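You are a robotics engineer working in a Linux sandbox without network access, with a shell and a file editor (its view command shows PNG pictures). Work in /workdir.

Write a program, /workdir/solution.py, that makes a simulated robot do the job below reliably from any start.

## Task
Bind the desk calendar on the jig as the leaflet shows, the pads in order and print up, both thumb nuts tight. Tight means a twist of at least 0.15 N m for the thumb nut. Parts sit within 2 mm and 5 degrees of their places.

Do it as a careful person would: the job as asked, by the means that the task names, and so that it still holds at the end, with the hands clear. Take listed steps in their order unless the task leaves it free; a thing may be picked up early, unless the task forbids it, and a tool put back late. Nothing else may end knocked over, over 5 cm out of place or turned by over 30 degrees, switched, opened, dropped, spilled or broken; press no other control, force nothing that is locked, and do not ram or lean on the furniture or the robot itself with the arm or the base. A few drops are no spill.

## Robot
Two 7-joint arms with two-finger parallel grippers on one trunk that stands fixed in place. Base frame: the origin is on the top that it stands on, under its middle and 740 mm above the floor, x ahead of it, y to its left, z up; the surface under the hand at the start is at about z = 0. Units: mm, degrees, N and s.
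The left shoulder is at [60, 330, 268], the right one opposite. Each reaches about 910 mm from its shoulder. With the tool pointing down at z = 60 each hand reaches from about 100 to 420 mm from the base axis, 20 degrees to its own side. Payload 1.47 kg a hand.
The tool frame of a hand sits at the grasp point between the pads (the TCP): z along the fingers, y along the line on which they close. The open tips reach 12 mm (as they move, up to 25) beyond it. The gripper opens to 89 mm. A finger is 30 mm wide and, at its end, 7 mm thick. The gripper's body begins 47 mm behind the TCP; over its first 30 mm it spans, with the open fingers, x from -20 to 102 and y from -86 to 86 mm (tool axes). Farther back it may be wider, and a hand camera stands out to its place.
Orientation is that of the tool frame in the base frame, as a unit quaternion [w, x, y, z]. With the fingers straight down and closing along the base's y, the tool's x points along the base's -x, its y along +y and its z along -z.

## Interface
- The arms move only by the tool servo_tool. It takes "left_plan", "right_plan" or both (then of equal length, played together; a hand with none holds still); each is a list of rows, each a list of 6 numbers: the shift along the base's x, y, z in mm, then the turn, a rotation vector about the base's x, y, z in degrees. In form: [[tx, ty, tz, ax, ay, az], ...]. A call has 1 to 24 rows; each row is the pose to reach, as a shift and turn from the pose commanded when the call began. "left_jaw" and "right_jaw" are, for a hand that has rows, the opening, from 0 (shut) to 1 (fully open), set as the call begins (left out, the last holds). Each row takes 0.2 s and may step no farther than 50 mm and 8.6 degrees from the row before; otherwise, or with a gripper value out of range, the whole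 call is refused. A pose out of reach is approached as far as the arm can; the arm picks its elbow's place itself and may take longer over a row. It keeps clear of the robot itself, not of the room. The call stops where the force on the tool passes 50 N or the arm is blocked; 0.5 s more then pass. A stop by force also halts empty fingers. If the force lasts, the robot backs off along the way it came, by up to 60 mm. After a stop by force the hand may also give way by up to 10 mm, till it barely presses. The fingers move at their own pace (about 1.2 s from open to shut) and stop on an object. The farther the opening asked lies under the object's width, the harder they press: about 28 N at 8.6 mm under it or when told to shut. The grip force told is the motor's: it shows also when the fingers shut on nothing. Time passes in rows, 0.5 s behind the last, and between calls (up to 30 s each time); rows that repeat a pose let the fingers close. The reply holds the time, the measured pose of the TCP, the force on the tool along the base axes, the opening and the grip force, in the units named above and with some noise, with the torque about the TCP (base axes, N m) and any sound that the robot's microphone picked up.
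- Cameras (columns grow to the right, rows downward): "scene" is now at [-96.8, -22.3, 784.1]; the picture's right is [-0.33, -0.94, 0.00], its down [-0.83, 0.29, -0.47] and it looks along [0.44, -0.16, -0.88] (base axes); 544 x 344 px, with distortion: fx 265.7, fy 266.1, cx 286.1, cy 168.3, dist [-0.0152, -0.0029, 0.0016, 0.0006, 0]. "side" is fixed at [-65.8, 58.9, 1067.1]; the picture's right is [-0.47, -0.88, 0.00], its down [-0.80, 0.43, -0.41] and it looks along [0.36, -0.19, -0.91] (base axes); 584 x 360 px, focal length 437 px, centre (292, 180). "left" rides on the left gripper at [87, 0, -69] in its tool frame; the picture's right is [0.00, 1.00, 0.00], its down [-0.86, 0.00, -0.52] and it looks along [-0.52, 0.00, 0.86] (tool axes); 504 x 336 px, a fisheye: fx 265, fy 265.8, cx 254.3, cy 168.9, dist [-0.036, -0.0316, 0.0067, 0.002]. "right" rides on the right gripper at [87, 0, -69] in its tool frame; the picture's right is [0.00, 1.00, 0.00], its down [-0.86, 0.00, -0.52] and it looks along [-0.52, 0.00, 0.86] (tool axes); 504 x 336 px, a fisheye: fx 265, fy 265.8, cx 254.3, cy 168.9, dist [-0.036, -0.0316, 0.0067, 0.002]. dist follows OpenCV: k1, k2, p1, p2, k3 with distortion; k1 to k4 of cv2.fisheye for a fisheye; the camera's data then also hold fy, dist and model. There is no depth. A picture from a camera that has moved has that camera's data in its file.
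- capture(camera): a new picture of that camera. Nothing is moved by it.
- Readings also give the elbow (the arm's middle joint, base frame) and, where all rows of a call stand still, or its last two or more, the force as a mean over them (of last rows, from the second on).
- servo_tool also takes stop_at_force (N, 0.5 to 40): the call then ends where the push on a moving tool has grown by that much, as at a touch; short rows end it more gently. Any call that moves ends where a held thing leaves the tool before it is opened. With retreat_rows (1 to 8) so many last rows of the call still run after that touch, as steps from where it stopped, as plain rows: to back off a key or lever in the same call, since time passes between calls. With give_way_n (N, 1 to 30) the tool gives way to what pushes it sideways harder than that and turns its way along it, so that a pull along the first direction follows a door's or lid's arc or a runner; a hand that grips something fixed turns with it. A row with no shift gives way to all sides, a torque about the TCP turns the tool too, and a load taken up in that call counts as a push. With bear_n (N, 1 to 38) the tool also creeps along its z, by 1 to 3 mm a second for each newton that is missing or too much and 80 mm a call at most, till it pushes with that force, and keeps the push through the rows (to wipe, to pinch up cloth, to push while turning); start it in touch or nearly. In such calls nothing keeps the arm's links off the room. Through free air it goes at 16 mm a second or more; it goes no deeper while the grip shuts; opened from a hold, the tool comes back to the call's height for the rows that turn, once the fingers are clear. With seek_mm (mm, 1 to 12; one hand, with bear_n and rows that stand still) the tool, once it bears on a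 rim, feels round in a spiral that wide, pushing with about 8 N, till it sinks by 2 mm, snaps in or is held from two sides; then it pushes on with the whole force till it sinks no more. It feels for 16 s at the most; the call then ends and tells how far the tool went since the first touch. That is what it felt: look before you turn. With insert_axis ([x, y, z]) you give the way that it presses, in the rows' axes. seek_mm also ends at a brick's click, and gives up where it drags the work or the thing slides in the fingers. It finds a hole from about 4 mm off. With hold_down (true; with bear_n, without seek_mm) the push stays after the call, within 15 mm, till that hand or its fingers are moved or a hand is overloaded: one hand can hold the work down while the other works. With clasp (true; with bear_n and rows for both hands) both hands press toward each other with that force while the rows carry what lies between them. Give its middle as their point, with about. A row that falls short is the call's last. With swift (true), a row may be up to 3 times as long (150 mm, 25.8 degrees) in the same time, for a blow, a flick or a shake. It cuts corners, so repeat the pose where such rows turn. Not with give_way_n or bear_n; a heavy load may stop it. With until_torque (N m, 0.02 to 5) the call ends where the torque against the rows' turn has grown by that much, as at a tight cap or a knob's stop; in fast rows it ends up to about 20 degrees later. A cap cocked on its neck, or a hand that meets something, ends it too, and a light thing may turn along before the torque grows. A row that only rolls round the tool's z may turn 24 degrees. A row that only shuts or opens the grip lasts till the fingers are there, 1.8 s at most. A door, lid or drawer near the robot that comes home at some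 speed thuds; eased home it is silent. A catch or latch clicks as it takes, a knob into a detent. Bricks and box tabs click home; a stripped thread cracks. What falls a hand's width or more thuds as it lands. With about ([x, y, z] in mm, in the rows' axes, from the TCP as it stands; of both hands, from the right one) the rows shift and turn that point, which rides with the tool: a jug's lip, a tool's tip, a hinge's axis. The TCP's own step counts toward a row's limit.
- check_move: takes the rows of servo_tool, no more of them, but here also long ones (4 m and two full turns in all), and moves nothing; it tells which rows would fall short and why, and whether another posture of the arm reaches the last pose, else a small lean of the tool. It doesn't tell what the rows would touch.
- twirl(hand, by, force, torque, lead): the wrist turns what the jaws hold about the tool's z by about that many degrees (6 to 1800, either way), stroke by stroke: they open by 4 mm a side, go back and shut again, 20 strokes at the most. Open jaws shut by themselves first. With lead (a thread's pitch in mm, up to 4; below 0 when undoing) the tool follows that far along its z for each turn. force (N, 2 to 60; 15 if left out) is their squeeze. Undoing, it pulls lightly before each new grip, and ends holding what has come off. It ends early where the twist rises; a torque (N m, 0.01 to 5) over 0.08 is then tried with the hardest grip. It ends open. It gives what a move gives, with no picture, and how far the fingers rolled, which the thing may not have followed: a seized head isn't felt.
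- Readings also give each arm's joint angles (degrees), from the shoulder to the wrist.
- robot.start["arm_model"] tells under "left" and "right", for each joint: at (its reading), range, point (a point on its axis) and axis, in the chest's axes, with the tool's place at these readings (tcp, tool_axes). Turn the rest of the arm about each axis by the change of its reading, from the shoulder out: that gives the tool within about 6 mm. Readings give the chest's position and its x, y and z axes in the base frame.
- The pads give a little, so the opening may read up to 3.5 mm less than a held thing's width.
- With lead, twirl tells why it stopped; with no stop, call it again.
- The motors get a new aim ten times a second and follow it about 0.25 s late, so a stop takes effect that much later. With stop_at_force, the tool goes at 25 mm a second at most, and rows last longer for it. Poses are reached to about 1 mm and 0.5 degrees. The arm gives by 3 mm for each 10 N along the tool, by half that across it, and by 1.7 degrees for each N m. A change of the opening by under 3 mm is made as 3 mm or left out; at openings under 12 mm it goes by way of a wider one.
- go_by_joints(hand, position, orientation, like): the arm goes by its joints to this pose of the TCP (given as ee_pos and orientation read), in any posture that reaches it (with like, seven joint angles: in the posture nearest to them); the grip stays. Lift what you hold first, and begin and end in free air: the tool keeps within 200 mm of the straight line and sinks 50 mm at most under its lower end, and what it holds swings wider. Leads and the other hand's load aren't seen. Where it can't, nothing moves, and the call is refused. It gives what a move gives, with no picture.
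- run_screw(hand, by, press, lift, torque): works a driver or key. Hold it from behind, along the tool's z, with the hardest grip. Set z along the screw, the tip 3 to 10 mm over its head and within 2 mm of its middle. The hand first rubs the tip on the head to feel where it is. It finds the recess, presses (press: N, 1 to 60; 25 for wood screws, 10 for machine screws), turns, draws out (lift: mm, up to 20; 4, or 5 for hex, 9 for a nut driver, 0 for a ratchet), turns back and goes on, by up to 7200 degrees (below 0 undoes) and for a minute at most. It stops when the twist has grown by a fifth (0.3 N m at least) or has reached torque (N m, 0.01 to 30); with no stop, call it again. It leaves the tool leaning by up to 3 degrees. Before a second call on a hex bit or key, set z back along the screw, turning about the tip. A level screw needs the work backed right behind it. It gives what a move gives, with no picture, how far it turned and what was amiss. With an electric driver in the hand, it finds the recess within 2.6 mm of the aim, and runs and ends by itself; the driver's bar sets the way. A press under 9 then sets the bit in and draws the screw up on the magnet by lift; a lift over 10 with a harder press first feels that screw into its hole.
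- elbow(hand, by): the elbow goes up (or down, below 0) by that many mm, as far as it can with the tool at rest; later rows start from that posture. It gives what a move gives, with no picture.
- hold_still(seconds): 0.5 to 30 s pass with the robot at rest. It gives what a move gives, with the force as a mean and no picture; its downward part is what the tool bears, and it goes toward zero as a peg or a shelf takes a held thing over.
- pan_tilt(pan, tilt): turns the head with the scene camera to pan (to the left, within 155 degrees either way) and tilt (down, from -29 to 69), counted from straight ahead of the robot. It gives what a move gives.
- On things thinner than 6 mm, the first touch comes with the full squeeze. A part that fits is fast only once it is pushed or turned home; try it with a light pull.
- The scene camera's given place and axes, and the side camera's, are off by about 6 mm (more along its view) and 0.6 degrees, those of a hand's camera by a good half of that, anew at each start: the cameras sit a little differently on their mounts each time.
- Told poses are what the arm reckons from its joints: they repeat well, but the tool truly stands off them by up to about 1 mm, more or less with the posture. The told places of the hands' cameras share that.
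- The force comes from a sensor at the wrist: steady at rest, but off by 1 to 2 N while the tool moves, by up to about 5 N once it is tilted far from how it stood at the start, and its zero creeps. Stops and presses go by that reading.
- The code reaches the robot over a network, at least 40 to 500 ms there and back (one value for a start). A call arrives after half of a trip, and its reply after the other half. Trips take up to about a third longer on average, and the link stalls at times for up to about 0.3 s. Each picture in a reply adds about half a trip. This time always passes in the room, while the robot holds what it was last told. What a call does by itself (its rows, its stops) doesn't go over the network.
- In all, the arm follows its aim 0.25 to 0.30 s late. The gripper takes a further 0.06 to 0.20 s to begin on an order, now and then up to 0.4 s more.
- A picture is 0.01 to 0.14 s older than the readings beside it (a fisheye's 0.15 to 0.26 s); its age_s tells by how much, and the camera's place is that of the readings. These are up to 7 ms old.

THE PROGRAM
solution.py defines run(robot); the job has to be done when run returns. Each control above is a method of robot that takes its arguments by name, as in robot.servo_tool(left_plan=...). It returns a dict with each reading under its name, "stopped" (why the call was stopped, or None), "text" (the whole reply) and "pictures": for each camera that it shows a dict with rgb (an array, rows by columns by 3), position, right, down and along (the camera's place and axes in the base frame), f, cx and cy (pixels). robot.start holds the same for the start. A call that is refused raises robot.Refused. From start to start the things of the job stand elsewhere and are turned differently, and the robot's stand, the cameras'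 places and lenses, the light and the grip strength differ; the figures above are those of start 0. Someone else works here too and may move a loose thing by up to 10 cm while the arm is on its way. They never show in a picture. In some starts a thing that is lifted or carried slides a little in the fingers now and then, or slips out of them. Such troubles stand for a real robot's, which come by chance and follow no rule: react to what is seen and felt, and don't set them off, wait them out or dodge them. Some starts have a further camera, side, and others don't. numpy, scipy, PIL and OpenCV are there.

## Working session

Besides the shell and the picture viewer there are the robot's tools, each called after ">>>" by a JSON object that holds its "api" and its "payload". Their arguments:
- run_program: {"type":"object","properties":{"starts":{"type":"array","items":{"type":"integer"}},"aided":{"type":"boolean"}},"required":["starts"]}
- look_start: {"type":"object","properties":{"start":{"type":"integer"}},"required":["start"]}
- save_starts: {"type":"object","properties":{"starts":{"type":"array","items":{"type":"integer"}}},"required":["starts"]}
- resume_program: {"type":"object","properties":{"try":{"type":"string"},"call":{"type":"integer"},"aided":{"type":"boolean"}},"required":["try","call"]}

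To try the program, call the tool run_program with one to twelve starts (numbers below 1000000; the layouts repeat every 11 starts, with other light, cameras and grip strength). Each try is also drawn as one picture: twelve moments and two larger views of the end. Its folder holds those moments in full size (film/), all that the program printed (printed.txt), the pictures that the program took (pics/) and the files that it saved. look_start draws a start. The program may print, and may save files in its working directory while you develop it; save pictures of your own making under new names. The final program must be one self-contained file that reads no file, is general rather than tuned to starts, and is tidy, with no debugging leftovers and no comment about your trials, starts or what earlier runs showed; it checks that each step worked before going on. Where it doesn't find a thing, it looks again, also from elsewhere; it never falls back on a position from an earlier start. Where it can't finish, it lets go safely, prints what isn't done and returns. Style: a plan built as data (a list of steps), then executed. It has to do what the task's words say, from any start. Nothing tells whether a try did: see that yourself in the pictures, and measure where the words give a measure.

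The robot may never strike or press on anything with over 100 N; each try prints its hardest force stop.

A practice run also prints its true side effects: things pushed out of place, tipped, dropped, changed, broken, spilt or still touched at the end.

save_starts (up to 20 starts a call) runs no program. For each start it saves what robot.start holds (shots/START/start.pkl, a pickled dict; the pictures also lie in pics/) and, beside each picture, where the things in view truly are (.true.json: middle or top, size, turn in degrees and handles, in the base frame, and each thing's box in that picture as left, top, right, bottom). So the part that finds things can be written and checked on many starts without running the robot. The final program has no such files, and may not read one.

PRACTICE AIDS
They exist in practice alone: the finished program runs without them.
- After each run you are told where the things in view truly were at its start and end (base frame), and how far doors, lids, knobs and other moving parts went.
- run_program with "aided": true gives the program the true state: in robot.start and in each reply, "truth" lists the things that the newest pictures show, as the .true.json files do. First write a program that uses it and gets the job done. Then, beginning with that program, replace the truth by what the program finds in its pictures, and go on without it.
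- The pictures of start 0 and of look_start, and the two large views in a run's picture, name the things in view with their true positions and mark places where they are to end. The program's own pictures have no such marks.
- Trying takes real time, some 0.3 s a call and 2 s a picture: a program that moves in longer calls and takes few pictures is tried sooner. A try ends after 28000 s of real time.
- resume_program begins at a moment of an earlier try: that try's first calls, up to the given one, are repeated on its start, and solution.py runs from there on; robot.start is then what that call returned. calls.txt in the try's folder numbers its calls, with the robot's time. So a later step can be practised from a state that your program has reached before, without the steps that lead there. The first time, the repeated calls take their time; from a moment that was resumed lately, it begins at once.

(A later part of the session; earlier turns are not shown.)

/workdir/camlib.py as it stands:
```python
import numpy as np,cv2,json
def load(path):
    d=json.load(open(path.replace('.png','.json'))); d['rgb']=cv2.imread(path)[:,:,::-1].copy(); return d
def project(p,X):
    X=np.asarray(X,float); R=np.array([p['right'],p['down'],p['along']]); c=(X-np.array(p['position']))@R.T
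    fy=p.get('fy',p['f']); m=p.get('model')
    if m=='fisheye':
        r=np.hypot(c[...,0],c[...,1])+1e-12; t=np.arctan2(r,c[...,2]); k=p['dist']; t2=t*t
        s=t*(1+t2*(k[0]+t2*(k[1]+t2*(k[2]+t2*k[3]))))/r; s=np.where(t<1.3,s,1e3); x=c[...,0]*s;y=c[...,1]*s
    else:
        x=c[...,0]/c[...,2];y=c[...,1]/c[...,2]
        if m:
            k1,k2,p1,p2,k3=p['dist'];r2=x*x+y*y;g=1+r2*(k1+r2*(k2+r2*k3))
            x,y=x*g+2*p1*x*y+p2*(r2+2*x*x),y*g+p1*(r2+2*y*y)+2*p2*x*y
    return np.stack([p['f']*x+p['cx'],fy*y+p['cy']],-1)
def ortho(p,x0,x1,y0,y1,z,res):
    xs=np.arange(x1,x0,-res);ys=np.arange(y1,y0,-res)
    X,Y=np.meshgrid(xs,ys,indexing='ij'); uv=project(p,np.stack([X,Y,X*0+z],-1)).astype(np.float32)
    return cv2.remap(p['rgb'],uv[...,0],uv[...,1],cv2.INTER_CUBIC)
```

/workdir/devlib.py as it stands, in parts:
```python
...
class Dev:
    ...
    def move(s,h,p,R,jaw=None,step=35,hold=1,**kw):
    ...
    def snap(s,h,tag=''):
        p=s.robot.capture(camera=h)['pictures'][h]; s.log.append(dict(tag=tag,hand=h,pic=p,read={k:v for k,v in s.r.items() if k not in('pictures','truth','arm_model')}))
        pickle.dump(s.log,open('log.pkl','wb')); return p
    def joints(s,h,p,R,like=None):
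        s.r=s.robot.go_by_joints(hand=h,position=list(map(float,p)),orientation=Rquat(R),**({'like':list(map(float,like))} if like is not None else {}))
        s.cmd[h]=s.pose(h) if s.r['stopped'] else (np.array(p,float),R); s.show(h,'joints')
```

View /tmp/m.png

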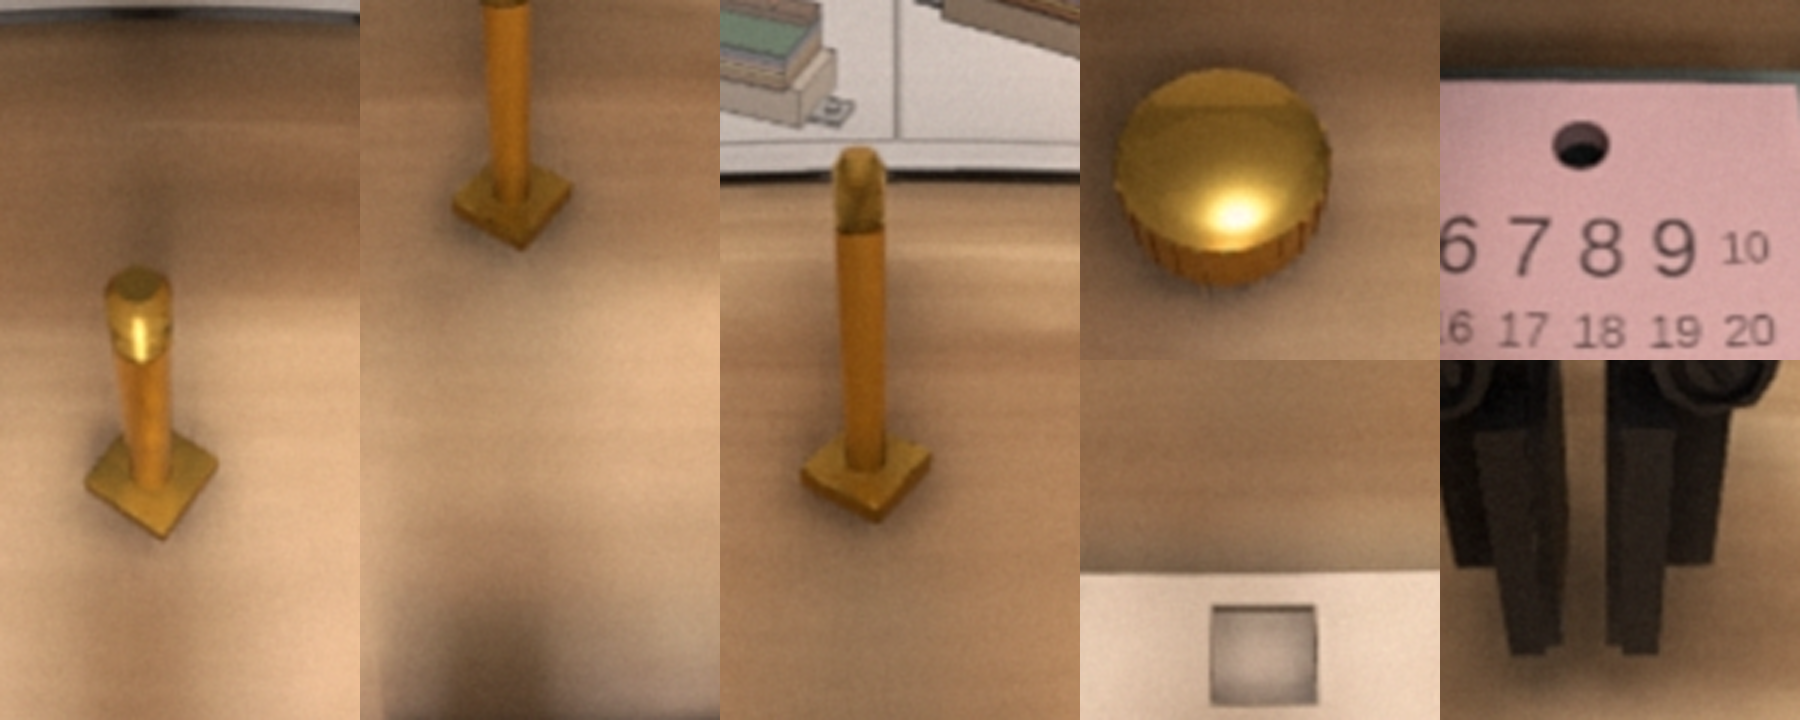

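```bash
cd /workdir; cat > fitdev.py <<'E'
import numpy as np,cv2,pickle
from scipy.spatial.transform import Rotation as Rot
from scipy.optimize import least_squares
from scipy.ndimage import map_coordinates
np.set_printoptions(precision=2,suppress=True,linewidth=200)
def rz(a): return Rot.from_euler('z',a,degrees=True).as_matrix()
def cam(p,m):
    R=np.array([p['right'],p['down'],p['along']]).T; u,_,v=np.linalg.svd(R); R=u@v
    return np.array(p['position'])+R@m[:3], R@Rot.from_rotvec(m[3:],degrees=True).as_matrix()
def proj(p,m,X):
    t,R=cam(p,m); c=(X-t)@R; r=np.hypot(c[...,0],c[...,1])+1e-9; th=np.arctan2(r,c[...,2]); k=p['dist']; t2=th*th
    s=th*(1+t2*(k[0]+t2*(k[1]+t2*(k[2]+t2*k[3]))))/r
    return np.stack([p['f']*s*c[...,0]+p['cx'],p['fy']*s*c[...,1]+p['cy']],-1)
def seg(a,b,n,trim=0.12):
    a=np.array(a,float);b=np.array(b,float); return a+np.linspace(trim,1-trim,n)[:,None]*(b-a), np.tile((b-a)/np.linalg.norm(b-a),(n,1))
def rect(cx,cy,w,h,z,n,trim=0.12):
    c=[(cx-w/2,cy-h/2,z),(cx+w/2,cy-h/2,z),(cx+w/2,cy+h/2,z),(cx-w/2,cy+h/2,z)]
    return cat([seg(c[i],c[(i+1)%4],n[i%2],trim) for i in range(4)])
def circ(cx,cy,r,z,n,a0=0,a1=360):
    a=np.radians(np.linspace(a0,a1,n,endpoint=False)); return np.c_[cx+r*np.cos(a),cy+r*np.sin(a),a*0+z],np.c_[-np.sin(a),np.cos(a),a*0]
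def cat(L): return np.vstack([l[0] for l in L]),np.vstack([l[1] for l in L])
def edges(p,m,X,T,rng):
    u=proj(p,m,X); t=proj(p,m,X+0.2*T)-u; t/=np.linalg.norm(t,axis=1)[:,None]; n=np.c_[t[:,1],-t[:,0]]
    s=np.arange(-rng-1,rng+1.01,0.25); im=p['rgb'].astype(np.float32)
    prof=0
    for o in(-1,0,1):
        q=(u[:,None]+s[None,:,None]*n[:,None]+o*t[:,None]).astype(np.float32); prof=prof+cv2.remap(im,q[...,0],q[...,1],cv2.INTER_CUBIC)/3
    g=np.linalg.norm(prof[:,6:]-prof[:,:-6],axis=2); s=s[3:-3]; k=np.clip((g*np.exp(-0.5*(s/rng)**2)).argmax(1),1,len(s)-2); i=np.arange(len(u))
    a,b,c=g[i,k-1],g[i,k],g[i,k+1]; d=s[k]+0.25*np.clip(0.5*(a-c)/np.minimum(a-2*b+c,-1e-6),-1,1)
    ok=(b>12)&(u[:,0]>8)&(u[:,0]<495)&(u[:,1]>5)&(u[:,1]<330)&(np.hypot(u[:,0]-254,u[:,1]-169)<240)
    return u+d[:,None]*n,n,ok
def fit(pics,model,x0,free,ranges=(8,4,2,1.5),verbose=True):
    x=np.array(x0,float); free=np.array(free)
    for rng in ranges:
        E=[edges(p,x[:6],*model(x[6:],p,x[:6]),rng) for p in pics]
        def res(v):
            y=x.copy(); y[free]=v
            return np.concatenate([((proj(p,y[:6],model(y[6:],p,y[:6])[0])-e)*n).sum(1)[ok] for p,(e,n,ok) in zip(pics,E)])
        r=least_squares(res,x[free],loss='cauchy',f_scale=max(0.3,rng/6)); x[free]=r.x
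    if verbose: print('n',len(r.fun),'median',np.median(abs(r.fun)).round(3),'mount',x[:6],'model',x[6:])
    return x
def draw(p,m,X,k=4,pad=15):
    u=proj(p,m,X); lo=np.maximum(u.min(0)-pad,0).astype(int); hi=np.minimum(u.max(0)+pad,[503,335]).astype(int)
    im=cv2.resize(p['rgb'][lo[1]:hi[1],lo[0]:hi[0]],None,fx=k,fy=k,interpolation=cv2.INTER_CUBIC)
    for a in u: cv2.circle(im,tuple(np.round((a-lo+0.5)*k-0.5).astype(int).tolist()),1,(0,255,255),-1)
    return im[::-1,::-1]
def show(ims,W=1800):
    rows=[[]]
    for im in ims:
        if sum(i.shape[1] for i in rows[-1])+im.shape[1]>W and rows[-1]: rows.append([])
        rows[-1].append(im)
    W=max(sum(i.shape[1] for i in r) for r in rows)
    out=[]
    for r in rows:
        o=np.zeros((max(i.shape[0] for i in r),W,3),np.uint8);x=0
        for i in r: o[:i.shape[0],x:x+i.shape[1]]=i; x+=i.shape[1]
        out.append(o)
    cv2.imwrite('/tmp/m.png',np.vstack(out)[:,:,::-1])
E
python3 - <<'E'
from fitdev import *
import camlib
L=pickle.load(open('runs/003_start0/log.pkl','rb'))
P=[l['pic'] for l in L[:8]]
show([camlib.ortho(p,240,340,-280,-60,30,0.5) for p in P])
E
```

```text
(no output)
```

View /tmp/m.png

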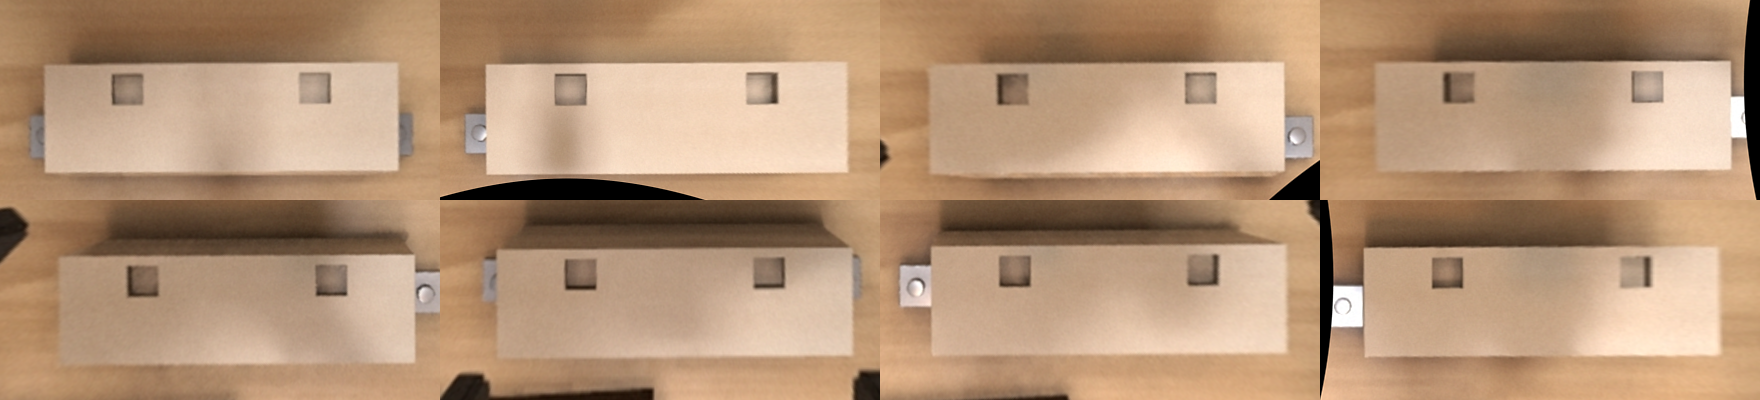

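```bash
cd /workdir; cat > g1.py <<'E'
from fitdev import *
L=pickle.load(open('runs/003_start0/log.pkl','rb'))
P=[l['pic'] for l in L[:8]]
def jig(v,p,m):
    x,y,z,a,w,l,px,py,s=v
    X,T=cat([rect(0,0,w,l,0,(8,20),0.06),rect(px,py,s,s,0,(5,5),0.2),rect(px,-py,s,s,0,(5,5),0.2)])
    return X@rz(a).T+[x,y,z],T@rz(a).T
x=fit(P,jig,[0]*6+[284,-170,36,0,52,170,14,45,15.5],range(15),(10,7,4,2,1.5,1.5))
np.save('/tmp/x0.npy',x)
for p in P: fit([p],jig,x,[6,7,8,9],(2,1.5))
show([draw(p,x[:6],jig(x[6:],p,0)[0],3) for p in P[:4]])
E
python3 g1.py
```

```text
n 758 median 0.156 mount [ -3.98  21.86 -23.15   0.06   0.16   0.19] model [ 286.53 -173.49   67.81    0.22   52.    169.77   13.85   44.97   14.94]
n 96 median 0.145 mount [ -3.98  21.86 -23.15   0.06   0.16   0.19] model [ 286.49 -173.65   67.85    0.24   52.    169.77   13.85   44.97   14.94]
n 87 median 0.1 mount [ -3.98  21.86 -23.15   0.06   0.16   0.19] model [ 286.52 -173.48   67.72    0.26   52.    169.77   13.85   44.97   14.94]
n 96 median 0.071 mount [ -3.98  21.86 -23.15   0.06   0.16   0.19] model [ 286.6  -173.46   67.78    0.24   52.    169.77   13.85   44.97   14.94]
n 96 median 0.192 mount [ -3.98  21.86 -23.15   0.06   0.16   0.19] model [ 286.47 -173.34   67.85    0.18   52.    169.77   13.85   44.97   14.94]
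n 95 median 0.129 mount [ -3.98  21.86 -23.15   0.06   0.16   0.19] model [ 286.53 -173.52   67.77    0.15   52.    169.77   13.85   44.97   14.94]
n 96 median 0.121 mount [ -3.98  21.86 -23.15   0.06   0.16   0.19] model [ 286.64 -173.57   67.89    0.28   52.    169.77   13.85   44.97   14.94]
n 96 median 0.089 mount [ -3.98  21.86 -23.15   0.06   0.16   0.19] model [ 286.49 -173.51   67.88    0.23   52.    169.77   13.85   44.97   14.94]
n 96 median 0.178 mount [ -3.98  21.86 -23.15   0.06   0.16   0.19] model [ 286.56 -173.21   67.73    0.14   52.    169.77   13.85   44.97   14.94]
```

View /tmp/m.png

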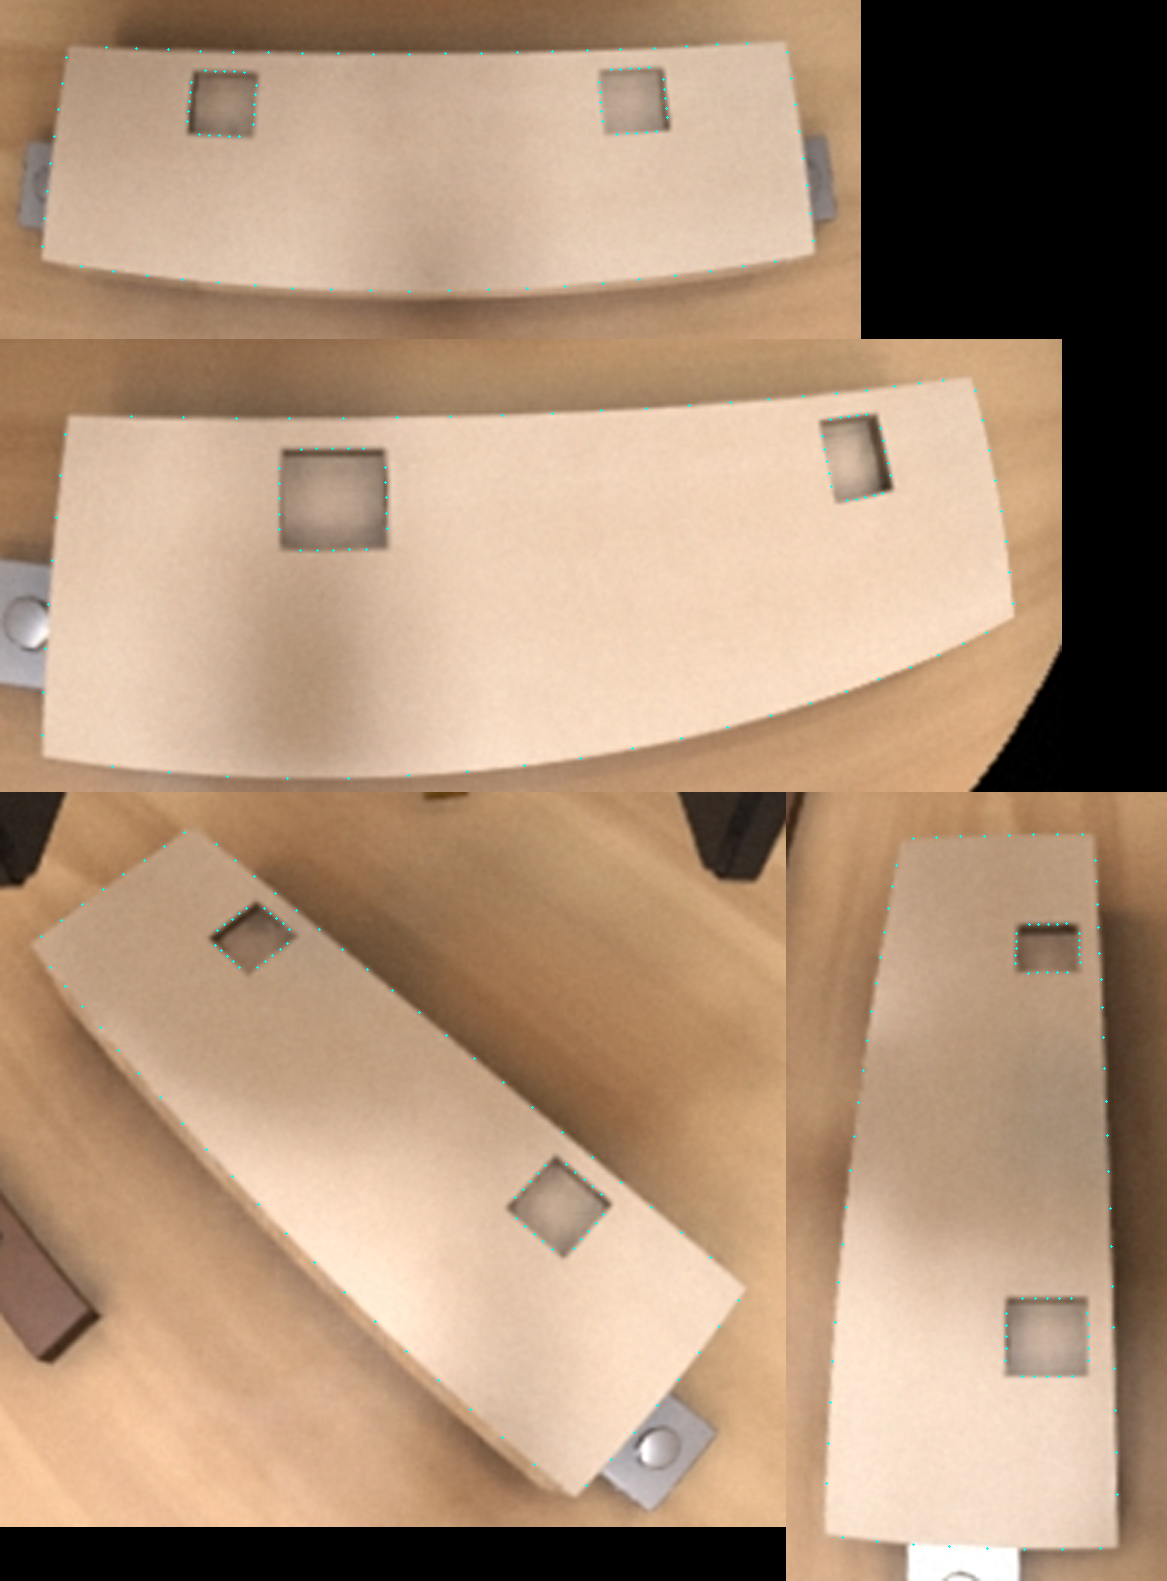

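```bash
cd /workdir; cat > g2.py <<'E'
from fitdev import *
import camlib
L=pickle.load(open('runs/003_start0/log.pkl','rb'))
x=np.load('/tmp/x0.npy'); dz=np.array([0,-0.5173,0.8558])
m=x[:6].copy(); m[:3]+=dz*31.3
def pad(v,p,m):
    x,y,z,a,w,l,px,py,r=v
    X,T=cat([rect(0,0,w,l,0,(8,20),0.06),circ(px,py,r,0,16),circ(px,-py,r,0,16)])
    return X@rz(a).T+[x,y,z],T@rz(a).T
P2=[camlib.load('runs/002_start0/pics/%s_left.png'%n) for n in('046','048')]
ims=[]
y=fit([L[20]['pic']],pad,list(m)+[427,212,23,-1,56,150,19,45,3.6],[6,7,8,9,12,13,14]); ims.append(draw(L[20]['pic'],m,pad(y[6:],0,0)[0],3))
y=fit(P2,pad,list(m)+[241,215,23,-1,56,150,19,45,3.6],[6,7,8,9,10,12,13,14],(5,3,2,1.5)); ims.append(draw(P2[1],m,pad(y[6:],0,0)[0],3))
y=fit(P2,pad,list(m)+[334,214,20,-1,56,150,19,45,3.6],[6,7,8,9,10,11,12,13,14],(5,3,2,1.5)); ims.append(draw(P2[1],m,pad(y[6:],0,0)[0],3))
def post(v,p,m):
    x,y,z,a,s,t,r,rt,h,ht=v
    c=cam(p,m)[0]-[x,y,z]; az=np.degrees(np.arctan2(c[1],c[0])); n=rz(az)@[0,1,0]
    X,T=rect(0,0,s,s,t,(6,6),0.12); X=X@rz(a).T;T=T@rz(a).T
    X,T=cat([(X,T),seg(n*r+[0,0,20],n*r+[0,0,ht],12,0.03),seg(-n*r+[0,0,20],-n*r+[0,0,ht],12,0.03),circ(0,0,rt,h,6,az+130,az+250)])
    return X+[x,y,z],T
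PP=[L[i]['pic'] for i in(8,9,10)]
y=fit(PP,post,list(m)+[393,-104,0,145+90,14,3,3,2,50,45],[6,7,9,10,11,12,13,14],(4,3,2,1.5)); ims+=[draw(p,m,post(y[6:],p,m)[0],4) for p in PP[::2]]
def nut(v,p,m):
    x,y,z,r=v
    X,T=circ(0,0,r,0,40); return X+[x,y,z],T
PP=[L[i]['pic'] for i in(11,)]+[camlib.load('runs/002_start0/pics/042_left.png')]
y=fit(PP,nut,list(m)+[275,21,14,11.5],[6,7,8,9],(4,3,2,1.5)); ims+=[draw(p,m,nut(y[6:],p,m)[0],4) for p in PP]
show(ims)
E
python3 g2.py
```

```text
n 84 median 0.167 mount [-3.98  5.67  3.63  0.06  0.16  0.19] model [426.58 213.72  30.11  -0.84  56.   150.    17.99  45.04   3.61]
n 151 median 0.159 mount [-3.98  5.67  3.63  0.06  0.16  0.19] model [240.51 216.55  29.46  -0.76  56.23 150.    18.02  45.11   3.56]
n 155 median 0.121 mount [-3.98  5.67  3.63  0.06  0.16  0.19] model [334.39 215.29  24.97  -0.88  56.54 151.04  18.17  45.42   3.43]
n 135 median 0.268 mount [-3.98  5.67  3.63  0.06  0.16  0.19] model [ 396.28 -102.71    0.    234.73   15.77    1.48    2.92    0.07   49.41   45.  ]
n 58 median 0.468 mount [-3.98  5.67  3.63  0.06  0.16  0.19] model [278.64  22.12   7.57  12.92]
```

View /tmp/m.png

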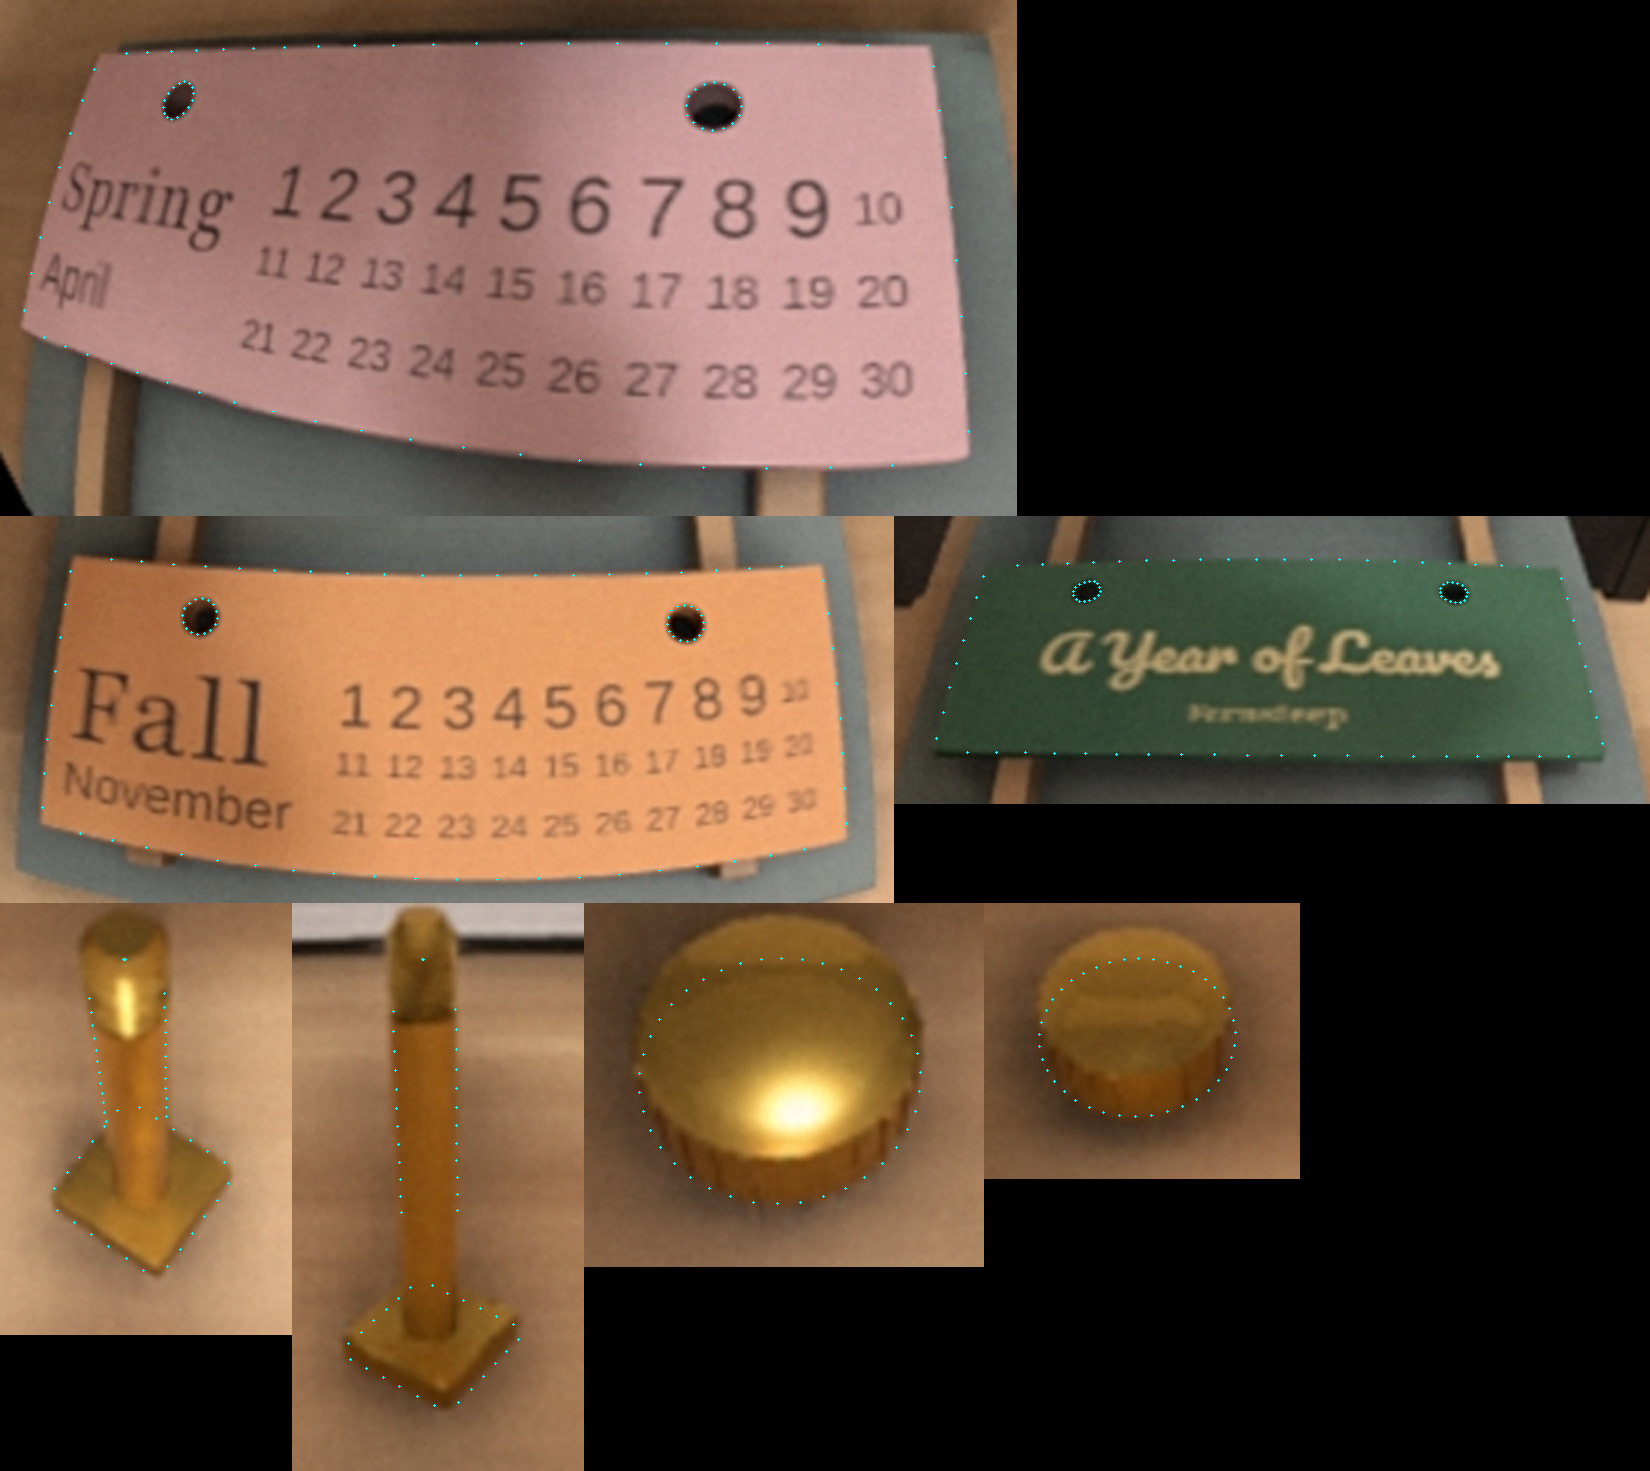

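```bash
cd /workdir; sed -i 's/dz\*31.3/dz*37.8/; s/^y=fit(\[L\[20.*//; s/^y=fit(P2.*//' g2.py; cat >> g2.py <<'E'
import camlib
def side(p,c,k=0.1):
    t,R=cam(p,m); d=t-c; az=np.degrees(np.arctan2(d[1],d[0])); n=rz(az)@[0,1,0]
    zz,yy=np.meshgrid(np.arange(58,-8,-k),np.arange(-12,12,k),indexing='ij')
    u=proj(p,m,np.array(c)+yy[...,None]*n+zz[...,None]*[0,0,1]).astype(np.float32)
    im=cv2.remap(p['rgb'],u[...,0],u[...,1],cv2.INTER_CUBIC)
    for z in range(0,56,5): cv2.line(im,(0,int((58-z)/k)),(60 if z%10==0 else 30,int((58-z)/k)),(0,255,255))
    for y in(-3,3): cv2.line(im,(int((12+y)/k),0),(int((12+y)/k),40),(0,255,255))
    return im
y=fit([L[i]['pic'] for i in(8,9,10)],post,list(m)+[393,-104,0,145+90,14,2.5,3,2,50,45],[6,7,9,10,11,12,13,14],(4,3,2,1.5),False)
show(ims+[side(L[10]['pic'],[y[6],y[7],0])])
E
python3 g2.py
```

```text
n 150 median 0.259 mount [-3.98  2.31  9.2   0.06  0.16  0.19] model [ 394.08 -102.87    0.    235.36   15.02    1.01    2.83    1.88   49.88   45.  ]
n 73 median 0.293 mount [-3.98  2.31  9.2   0.06  0.16  0.19] model [279.6   22.21   7.18  12.38]
```

View /tmp/m.png

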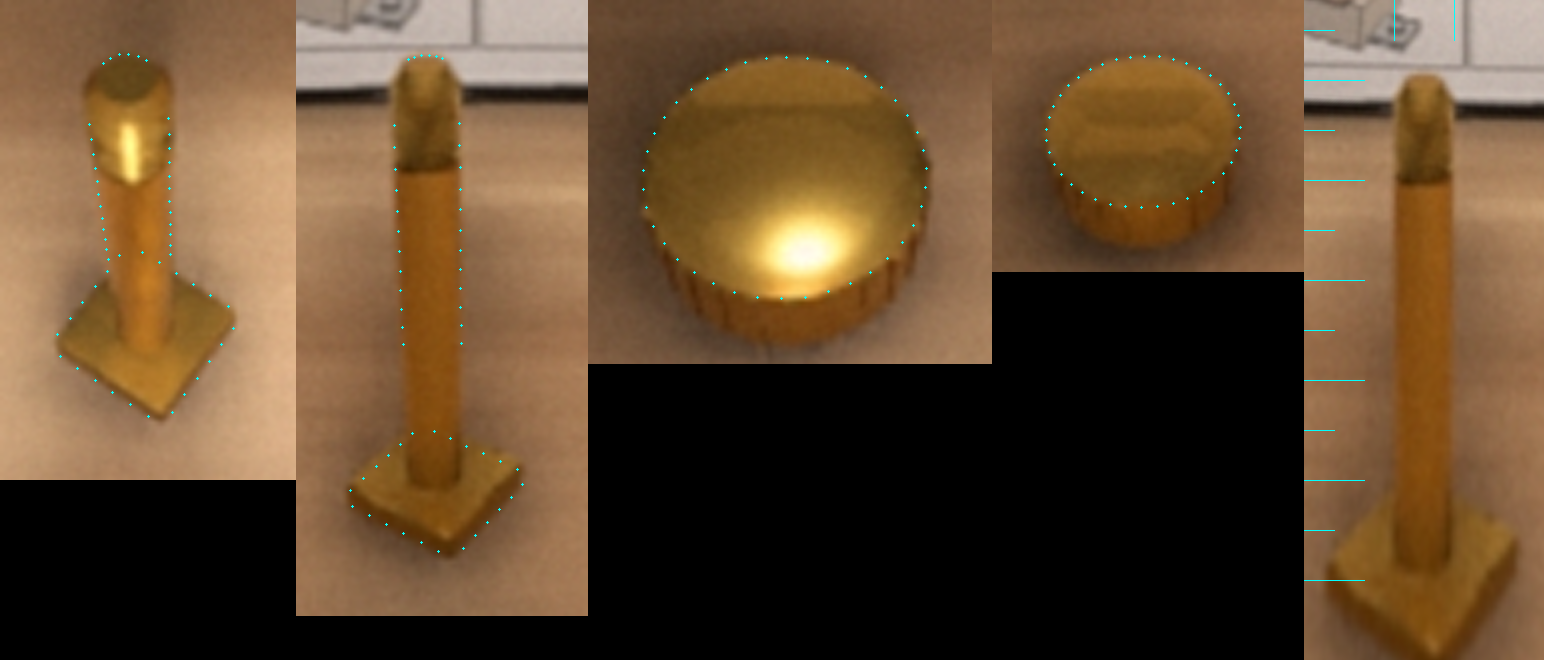

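```bash
cd /workdir; cat > exp.py <<'E'
def fk(S,h,q):
    m=S['arm_model'][h]; R=np.eye(3); t=np.array(S['chest position'],float)
    for i in range(7):
        p=np.array(m['point'][i]); a=np.array(m['axis'][i]); a=a/np.linalg.norm(a)
        r=Rot.from_rotvec(a*np.radians(q[i]-m['at'][i])).as_matrix()
        t=t+R@(p-r@p); R=R@r
    return R@np.array(m['tcp'])+t, R@np.array(m['tool_axes']).T
def run(robot):
    d=Dev(robot)
    def J(h,q):
        print('want',q)
        try: d.joints(h,*fk(robot.start,h,q),q)
        except robot.Refused as e: print('refused',e)
    J('right',[-56,0,22,100,0,80,140])
    J('right',[0,0,-34,100,0,80,140])
    J('right',[100,0,-134,100,0,80,140])
    J('right',[100,0,-134,100,0,80,-100])
    J('right',[-20,-10,0,110,0,80,0])
    J('left',[30,0,0,110,0,70,-130])
    J('left',[-60,0,90,110,0,70,-30])
    d.r=robot.elbow(hand='left',by=-30); d.show('left','elbow')
    d.r=robot.elbow(hand='left',by=100); d.show('left','elbow')
    J('left',[30,0,0,110,0,70,-130])
    J('right',[-20,0,0,110,0,70,0])
    J('right',[30,0,0,110,0,70,0])
    J('right',[-20,0,0,110,0,70,0])
    h='right'
    for t in ([400,-330,150],[330,-330,100],[300,-330,60],[280,-330,60],[265,-330,60]):
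        p0,R0=d.cmd[h]
        r=robot.check_move(right_plan=[list(map(float,np.r_[(np.array(t)-p0),0,0,0]))]); print(r['text'],r.keys())
        d.move(h,t,R0)
    d.move(h,[400,-330,200],R0)
    d.r=robot.pan_tilt(pan=0,tilt=60); print(d.r['pictures'].keys())
E
cat devlib.py exp.py > solution.py
```

```text
(no output)
```

>>> {"api": "run_program", "payload": {"starts": [0]}}

```text
start 0: the program ran to its end; ended at 44 s after 25 calls; force stops 0; side effects: none; picture: runs/004_start0/film.png
truly, at the start (base frame, mm): back board middle [345.0, -456.0, 19.0], turned -83.0 degrees; orange pad middle [241.0, 215.0, 20.0], turned -91.0 degrees; yellow pad middle [437.0, -444.0, 20.0], turned -83.0 degrees; pink pad middle [427.0, 212.0, 20.0], turned -91.0 degrees; blue pad middle [252.0, -467.0, 20.0], turned -83.0 degrees; green cover middle [334.0, 214.0, 19.0], turned -91.0 degrees; walnut header bar middle [205.0, -90.0, 5.0], turned -87.0 degrees; binding post middle [384.0, -262.0, 25.0], turned -76.0 degrees; binding post middle [393.0, -104.0, 25.0], turned 145.0 degrees; thumb nut middle [114.0, -30.0, 7.0], turned 180.0 degrees; thumb nut middle [275.0, 21.0, 7.0], turned -56.0 degrees; leaflet middle [591.0, -110.0, 133.0], turned -90.0 degrees; pad board middle [345.0, -456.0, 9.0], turned -83.0 degrees; pad board middle [334.0, 214.0, 9.0], turned -91.0 degrees; pocket notebook middle [597.0, -580.0, 6.0], turned -86.0 degrees
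truly, at the end (base frame, mm): back board middle [345.0, -456.0, 19.0], turned -83.0 degrees; orange pad middle [241.0, 215.0, 20.0], turned -91.0 degrees; yellow pad middle [437.0, -444.0, 20.0], turned -83.0 degrees; pink pad middle [427.0, 212.0, 20.0], turned -91.0 degrees; blue pad middle [252.0, -467.0, 20.0], turned -83.0 degrees; green cover middle [334.0, 214.0, 19.0], turned -91.0 degrees; walnut header bar middle [205.0, -90.0, 5.0], turned -87.0 degrees; binding post middle [384.0, -262.0, 25.0], turned -76.0 degrees; binding post middle [393.0, -104.0, 25.0], turned 145.0 degrees; thumb nut middle [114.0, -30.0, 7.0], turned 180.0 degrees; thumb nut middle [275.0, 21.0, 7.0], turned -56.0 degrees; pad board middle [345.0, -456.0, 9.0], turned -83.0 degrees; leaflet middle [591.0, -110.0, 133.0], turned -90.0 degrees; pad board middle [334.0, 214.0, 9.0], turned -91.0 degrees; scented candle middle [603.0, 160.0, 600.0], turned -93.0 degrees; pocket notebook middle [597.0, -580.0, 6.0], turned -86.0 degrees
 F [-0.2, 0.0, -0.3] M [0.01, -0.03, -0.01] open 89.0 0.2 q [12.3, 0.2, 17.7, 109.7, 0.1, 70.2, -130.0] t 27.6 
want [-20, 0, 0, 110, 0, 70, 0]
joints right [508.1, -493.3, 269.9] [0.0, 0.985, -0.173, -0.003] F [0.0, 0.2, -0.3] M [-0.02, 0.0, 0.01] open 89.0 0.2 q [-21.7, 0.2, 1.7, 109.7, 0.0, 70.3, -0.1] t 28.8 
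want [30, 0, 0, 110, 0, 70, 0]
joints right [514.8, -467.6, 270.1] [-0.001, 0.989, -0.15, 0.0] F [-0.1, 0.2, -0.2] M [-0.03, -0.02, 0.01] open 89.0 0.1 q [-19.9, -0.3, 3.1, 110.3, 0.1, 70.0, 0.3] t 30.1 stopped (right hand): the arm was blocked; the commanded pose is now the measured one
    > the right wrist leant on something, up to 34 N
want [-20, 0, 0, 110, 0, 70, 0]
joints right [508.6, -492.5, 270.3] [0.0, 0.985, -0.173, 0.0] F [-0.4, 0.2, -0.3] M [-0.02, -0.07, 0.01] open 89.0 0.0 q [-21.4, 0.0, 1.5, 109.9, 0.0, 70.0, 0.0] t 31.1 
    > the right wrist leant on something, up to 9 N
every row is in reach dict_keys(['stopped', 'text', 'every row is in reach', 'pictures'])
move [ 400 -330  150] right [399.5, -330.2, 149.7] [0.0, 0.985, -0.173, 0.001] F [-0.1, -0.1, -0.4] M [0.02, -0.03, 0.01] open 89.0 0.0 q [-11.7, -19.5, 11.7, 150.0, 5.1, 49.2, 15.9] t 33.8 
every row is in reach dict_keys(['stopped', 'text', 'every row is in reach', 'pictures'])
move [ 330 -330  100] right [329.9, -330.4, 99.7] [0.0, 0.985, -0.174, 0.0] F [-0.1, 0.1, -0.3] M [0.0, -0.03, 0.01] open 89.0 0.1 q [-9.6, -28.5, 10.9, 166.4, 7.8, 41.9, 14.2] t 35.6 
every row is in reach dict_keys(['stopped', 'text', 'every row is in reach', 'pictures'])
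move [ 300 -330   60] right [299.9, -330.4, 59.5] [0.0, 0.985, -0.173, 0.0] F [-0.2, 0.1, -0.1] M [-0.01, -0.05, 0.01] open 89.0 0.0 q [-8.3, -27.3, 11.1, 174.2, 9.3, 33.0, 13.7] t 37.3 
every row is in reach dict_keys(['stopped', 'text', 'every row is in reach', 'pictures'])
move [ 280 -330   60] right [280.3, -330.4, 59.4] [0.0, 0.985, -0.174, 0.001] F [0.0, 0.0, -0.3] M [0.01, -0.02, 0.01] open 89.0 0.0 q [-7.1, -33.4, 10.6, 178.0, 10.1, 35.3, 13.4] t 38.7 
every row is in reach dict_keys(['stopped', 'text', 'every row is in reach', 'pictures'])
move [ 265 -330   60] right [264.5, -329.9, 59.5] [0.0, 0.985, -0.174, 0.0] F [0.0, 0.2, -0.3] M [-0.02, -0.01, 0.01] open 89.0 0.1 q [-6.2, -39.1, 10.3, 180.9, 10.5, 38.2, 13.6] t 40.2 
move [ 400 -330  200] right [400.2, -330.4, 199.9] [0.0, 0.985, -0.174, 0.0] F [0.0, 0.1, -0.4] M [-0.02, -0.01, 0.0] open 89.0 0.0 q [-11.1, -24.0, 10.2, 144.7, 4.8, 59.1, 15.8] t 42.4 
dict_keys([])
```

```bash
cd /workdir; cat runs/004_start0/printed.txt | sed 's/F \[.*q \[/q [/' | cut -c1-220
```

```text
want [-56, 0, 22, 100, 0, 80, 140]
joints right [457.7, -597.7, 330.2] [-0.002, -0.054, 0.999, 0.002] q [-55.4, 0.3, 21.5, 99.7, -0.1, 80.3, 139.9] t 1.3 
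want [0, 0, -34, 100, 0, 80, 140]
joints right [457.7, -598.2, 331.2] [-0.001, -0.053, 0.999, 0.001] q [-55.4, 0.2, 21.4, 99.7, -0.1, 80.2, 140.0] t 3.4 
want [100, 0, -134, 100, 0, 80, 140]
joints right [457.7, -598.2, 331.2] [-0.001, -0.053, 0.999, 0.001] q [-55.4, 0.2, 21.4, 99.7, -0.1, 80.2, 140.0] t 7.3 
want [100, 0, -134, 100, 0, 80, -100]
joints right [457.4, -597.7, 331.9] [-0.001, 0.838, 0.546, -0.001] q [-48.9, 0.1, 15.0, 99.8, -0.1, 80.2, -100.1] t 13.0 
want [-20, -10, 0, 110, 0, 80, 0]
joints right [461.7, -475.7, 335.4] [0.0, 0.985, -0.174, -0.001] q [-22.0, -10.0, 1.8, 110.0, 0.3, 80.0, -0.3] t 15.9 
want [30, 0, 0, 110, 0, 70, -130]
joints left [472.6, 90.9, 269.9] [0.002, -0.173, 0.985, 0.0] q [21.6, -0.1, 8.5, 110.2, -0.1, 69.8, -129.9] t 18.0 
want [-60, 0, 90, 110, 0, 70, -30]
joints left [473.1, 90.6, 269.9] [-0.002, 0.866, -0.499, -0.001] q [-51.2, 1.6, 82.1, 109.7, -1.9, 70.2, -28.3] t 21.0 
elbow left [473.2, 90.4, 270.4] [-0.007, 0.865, -0.502, 0.001] q [-55.3, 15.3, 93.1, 109.4, -16.8, 72.2, -17.1] t 23.3 stopped (left hand): the arm was blocked (forearm on something outside); the commanded pose is now th
    > the left forearm leant on something, up to 34 N
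elbow left [473.1, 90.5, 270.4] [-0.007, 0.865, -0.502, 0.001] q [-56.8, 9.7, 91.8, 109.7, -11.1, 70.9, -21.6] t 24.5 
want [30, 0, 0, 110, 0, 70, -130]
joints left [473.1, 90.6, 269.9] [-0.003, -0.174, 0.985, 0.0] q [12.3, 0.2, 17.7, 109.7, 0.1, 70.2, -130.0] t 27.6 
want [-20, 0, 0, 110, 0, 70, 0]
joints right [508.1, -493.3, 269.9] [0.0, 0.985, -0.173, -0.003] q [-21.7, 0.2, 1.7, 109.7, 0.0, 70.3, -0.1] t 28.8 
want [30, 0, 0, 110, 0, 70, 0]
joints right [514.8, -467.6, 270.1] [-0.001, 0.989, -0.15, 0.0] q [-19.9, -0.3, 3.1, 110.3, 0.1, 70.0, 0.3] t 30.1 stopped (right hand): the arm was blocked; the commanded pose is now the measured one
    > the right wrist leant on something, up to 34 N
want [-20, 0, 0, 110, 0, 70, 0]
joints right [508.6, -492.5, 270.3] [0.0, 0.985, -0.173, 0.0] q [-21.4, 0.0, 1.5, 109.9, 0.0, 70.0, 0.0] t 31.1 
    > the right wrist leant on something, up to 9 N
every row is in reach dict_keys(['stopped', 'text', 'every row is in reach', 'pictures'])
move [ 400 -330  150] right [399.5, -330.2, 149.7] [0.0, 0.985, -0.173, 0.001] q [-11.7, -19.5, 11.7, 150.0, 5.1, 49.2, 15.9] t 33.8 
every row is in reach dict_keys(['stopped', 'text', 'every row is in reach', 'pictures'])
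move [ 330 -330  100] right [329.9, -330.4, 99.7] [0.0, 0.985, -0.174, 0.0] q [-9.6, -28.5, 10.9, 166.4, 7.8, 41.9, 14.2] t 35.6 
every row is in reach dict_keys(['stopped', 'text', 'every row is in reach', 'pictures'])
move [ 300 -330   60] right [299.9, -330.4, 59.5] [0.0, 0.985, -0.173, 0.0] q [-8.3, -27.3, 11.1, 174.2, 9.3, 33.0, 13.7] t 37.3 
every row is in reach dict_keys(['stopped', 'text', 'every row is in reach', 'pictures'])
move [ 280 -330   60] right [280.3, -330.4, 59.4] [0.0, 0.985, -0.174, 0.001] q [-7.1, -33.4, 10.6, 178.0, 10.1, 35.3, 13.4] t 38.7 
every row is in reach dict_keys(['stopped', 'text', 'every row is in reach', 'pictures'])
move [ 265 -330   60] right [264.5, -329.9, 59.5] [0.0, 0.985, -0.174, 0.0] q [-6.2, -39.1, 10.3, 180.9, 10.5, 38.2, 13.6] t 40.2 
move [ 400 -330  200] right [400.2, -330.4, 199.9] [0.0, 0.985, -0.174, 0.0] q [-11.1, -24.0, 10.2, 144.7, 4.8, 59.1, 15.8] t 42.4 
dict_keys([])
```

```bash
cd /workdir; python3 - <<'E'
s=open('exp.py').read()
s=s[:s.index("    J('right',[-56")]+'''    J('right',[-20,-15,0,120,0,75,100])
    J('right',[20,-5,-45,125,0,60,60])
    J('right',[60,5,-90,115,0,65,20])
    J('right',[100,-5,-130,125,0,55,-20])
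    d.move('right',d.cmd['right'][0]+[0,0,-20],d.cmd['right'][1])
    d.move('right',d.cmd['right'][0]+[0,0,20],d.cmd['right'][1])
    d.r=robot.hold_still(seconds=5); d.show('right','still')
    J('right',[-20,-15,0,120,0,75,100])
    J('right',[100,-5,-130,125,0,55,100])
    J('right',[-20,-15,0,120,0,75,100])
    J('right',[-20,-15,20,120,10,75,100])
    J('right',[-20,-15,0,120,0,75,100])
    for pan,tilt in ((0,15),(65,20),(-65,20),(150,45),(-150,45),(0,69)):
        d.r=robot.pan_tilt(pan=pan,tilt=tilt); d.snap('scene')
'''
open('exp.py','w').write(s)
E
cat devlib.py exp.py > solution.py
```

```text
(no output)
```

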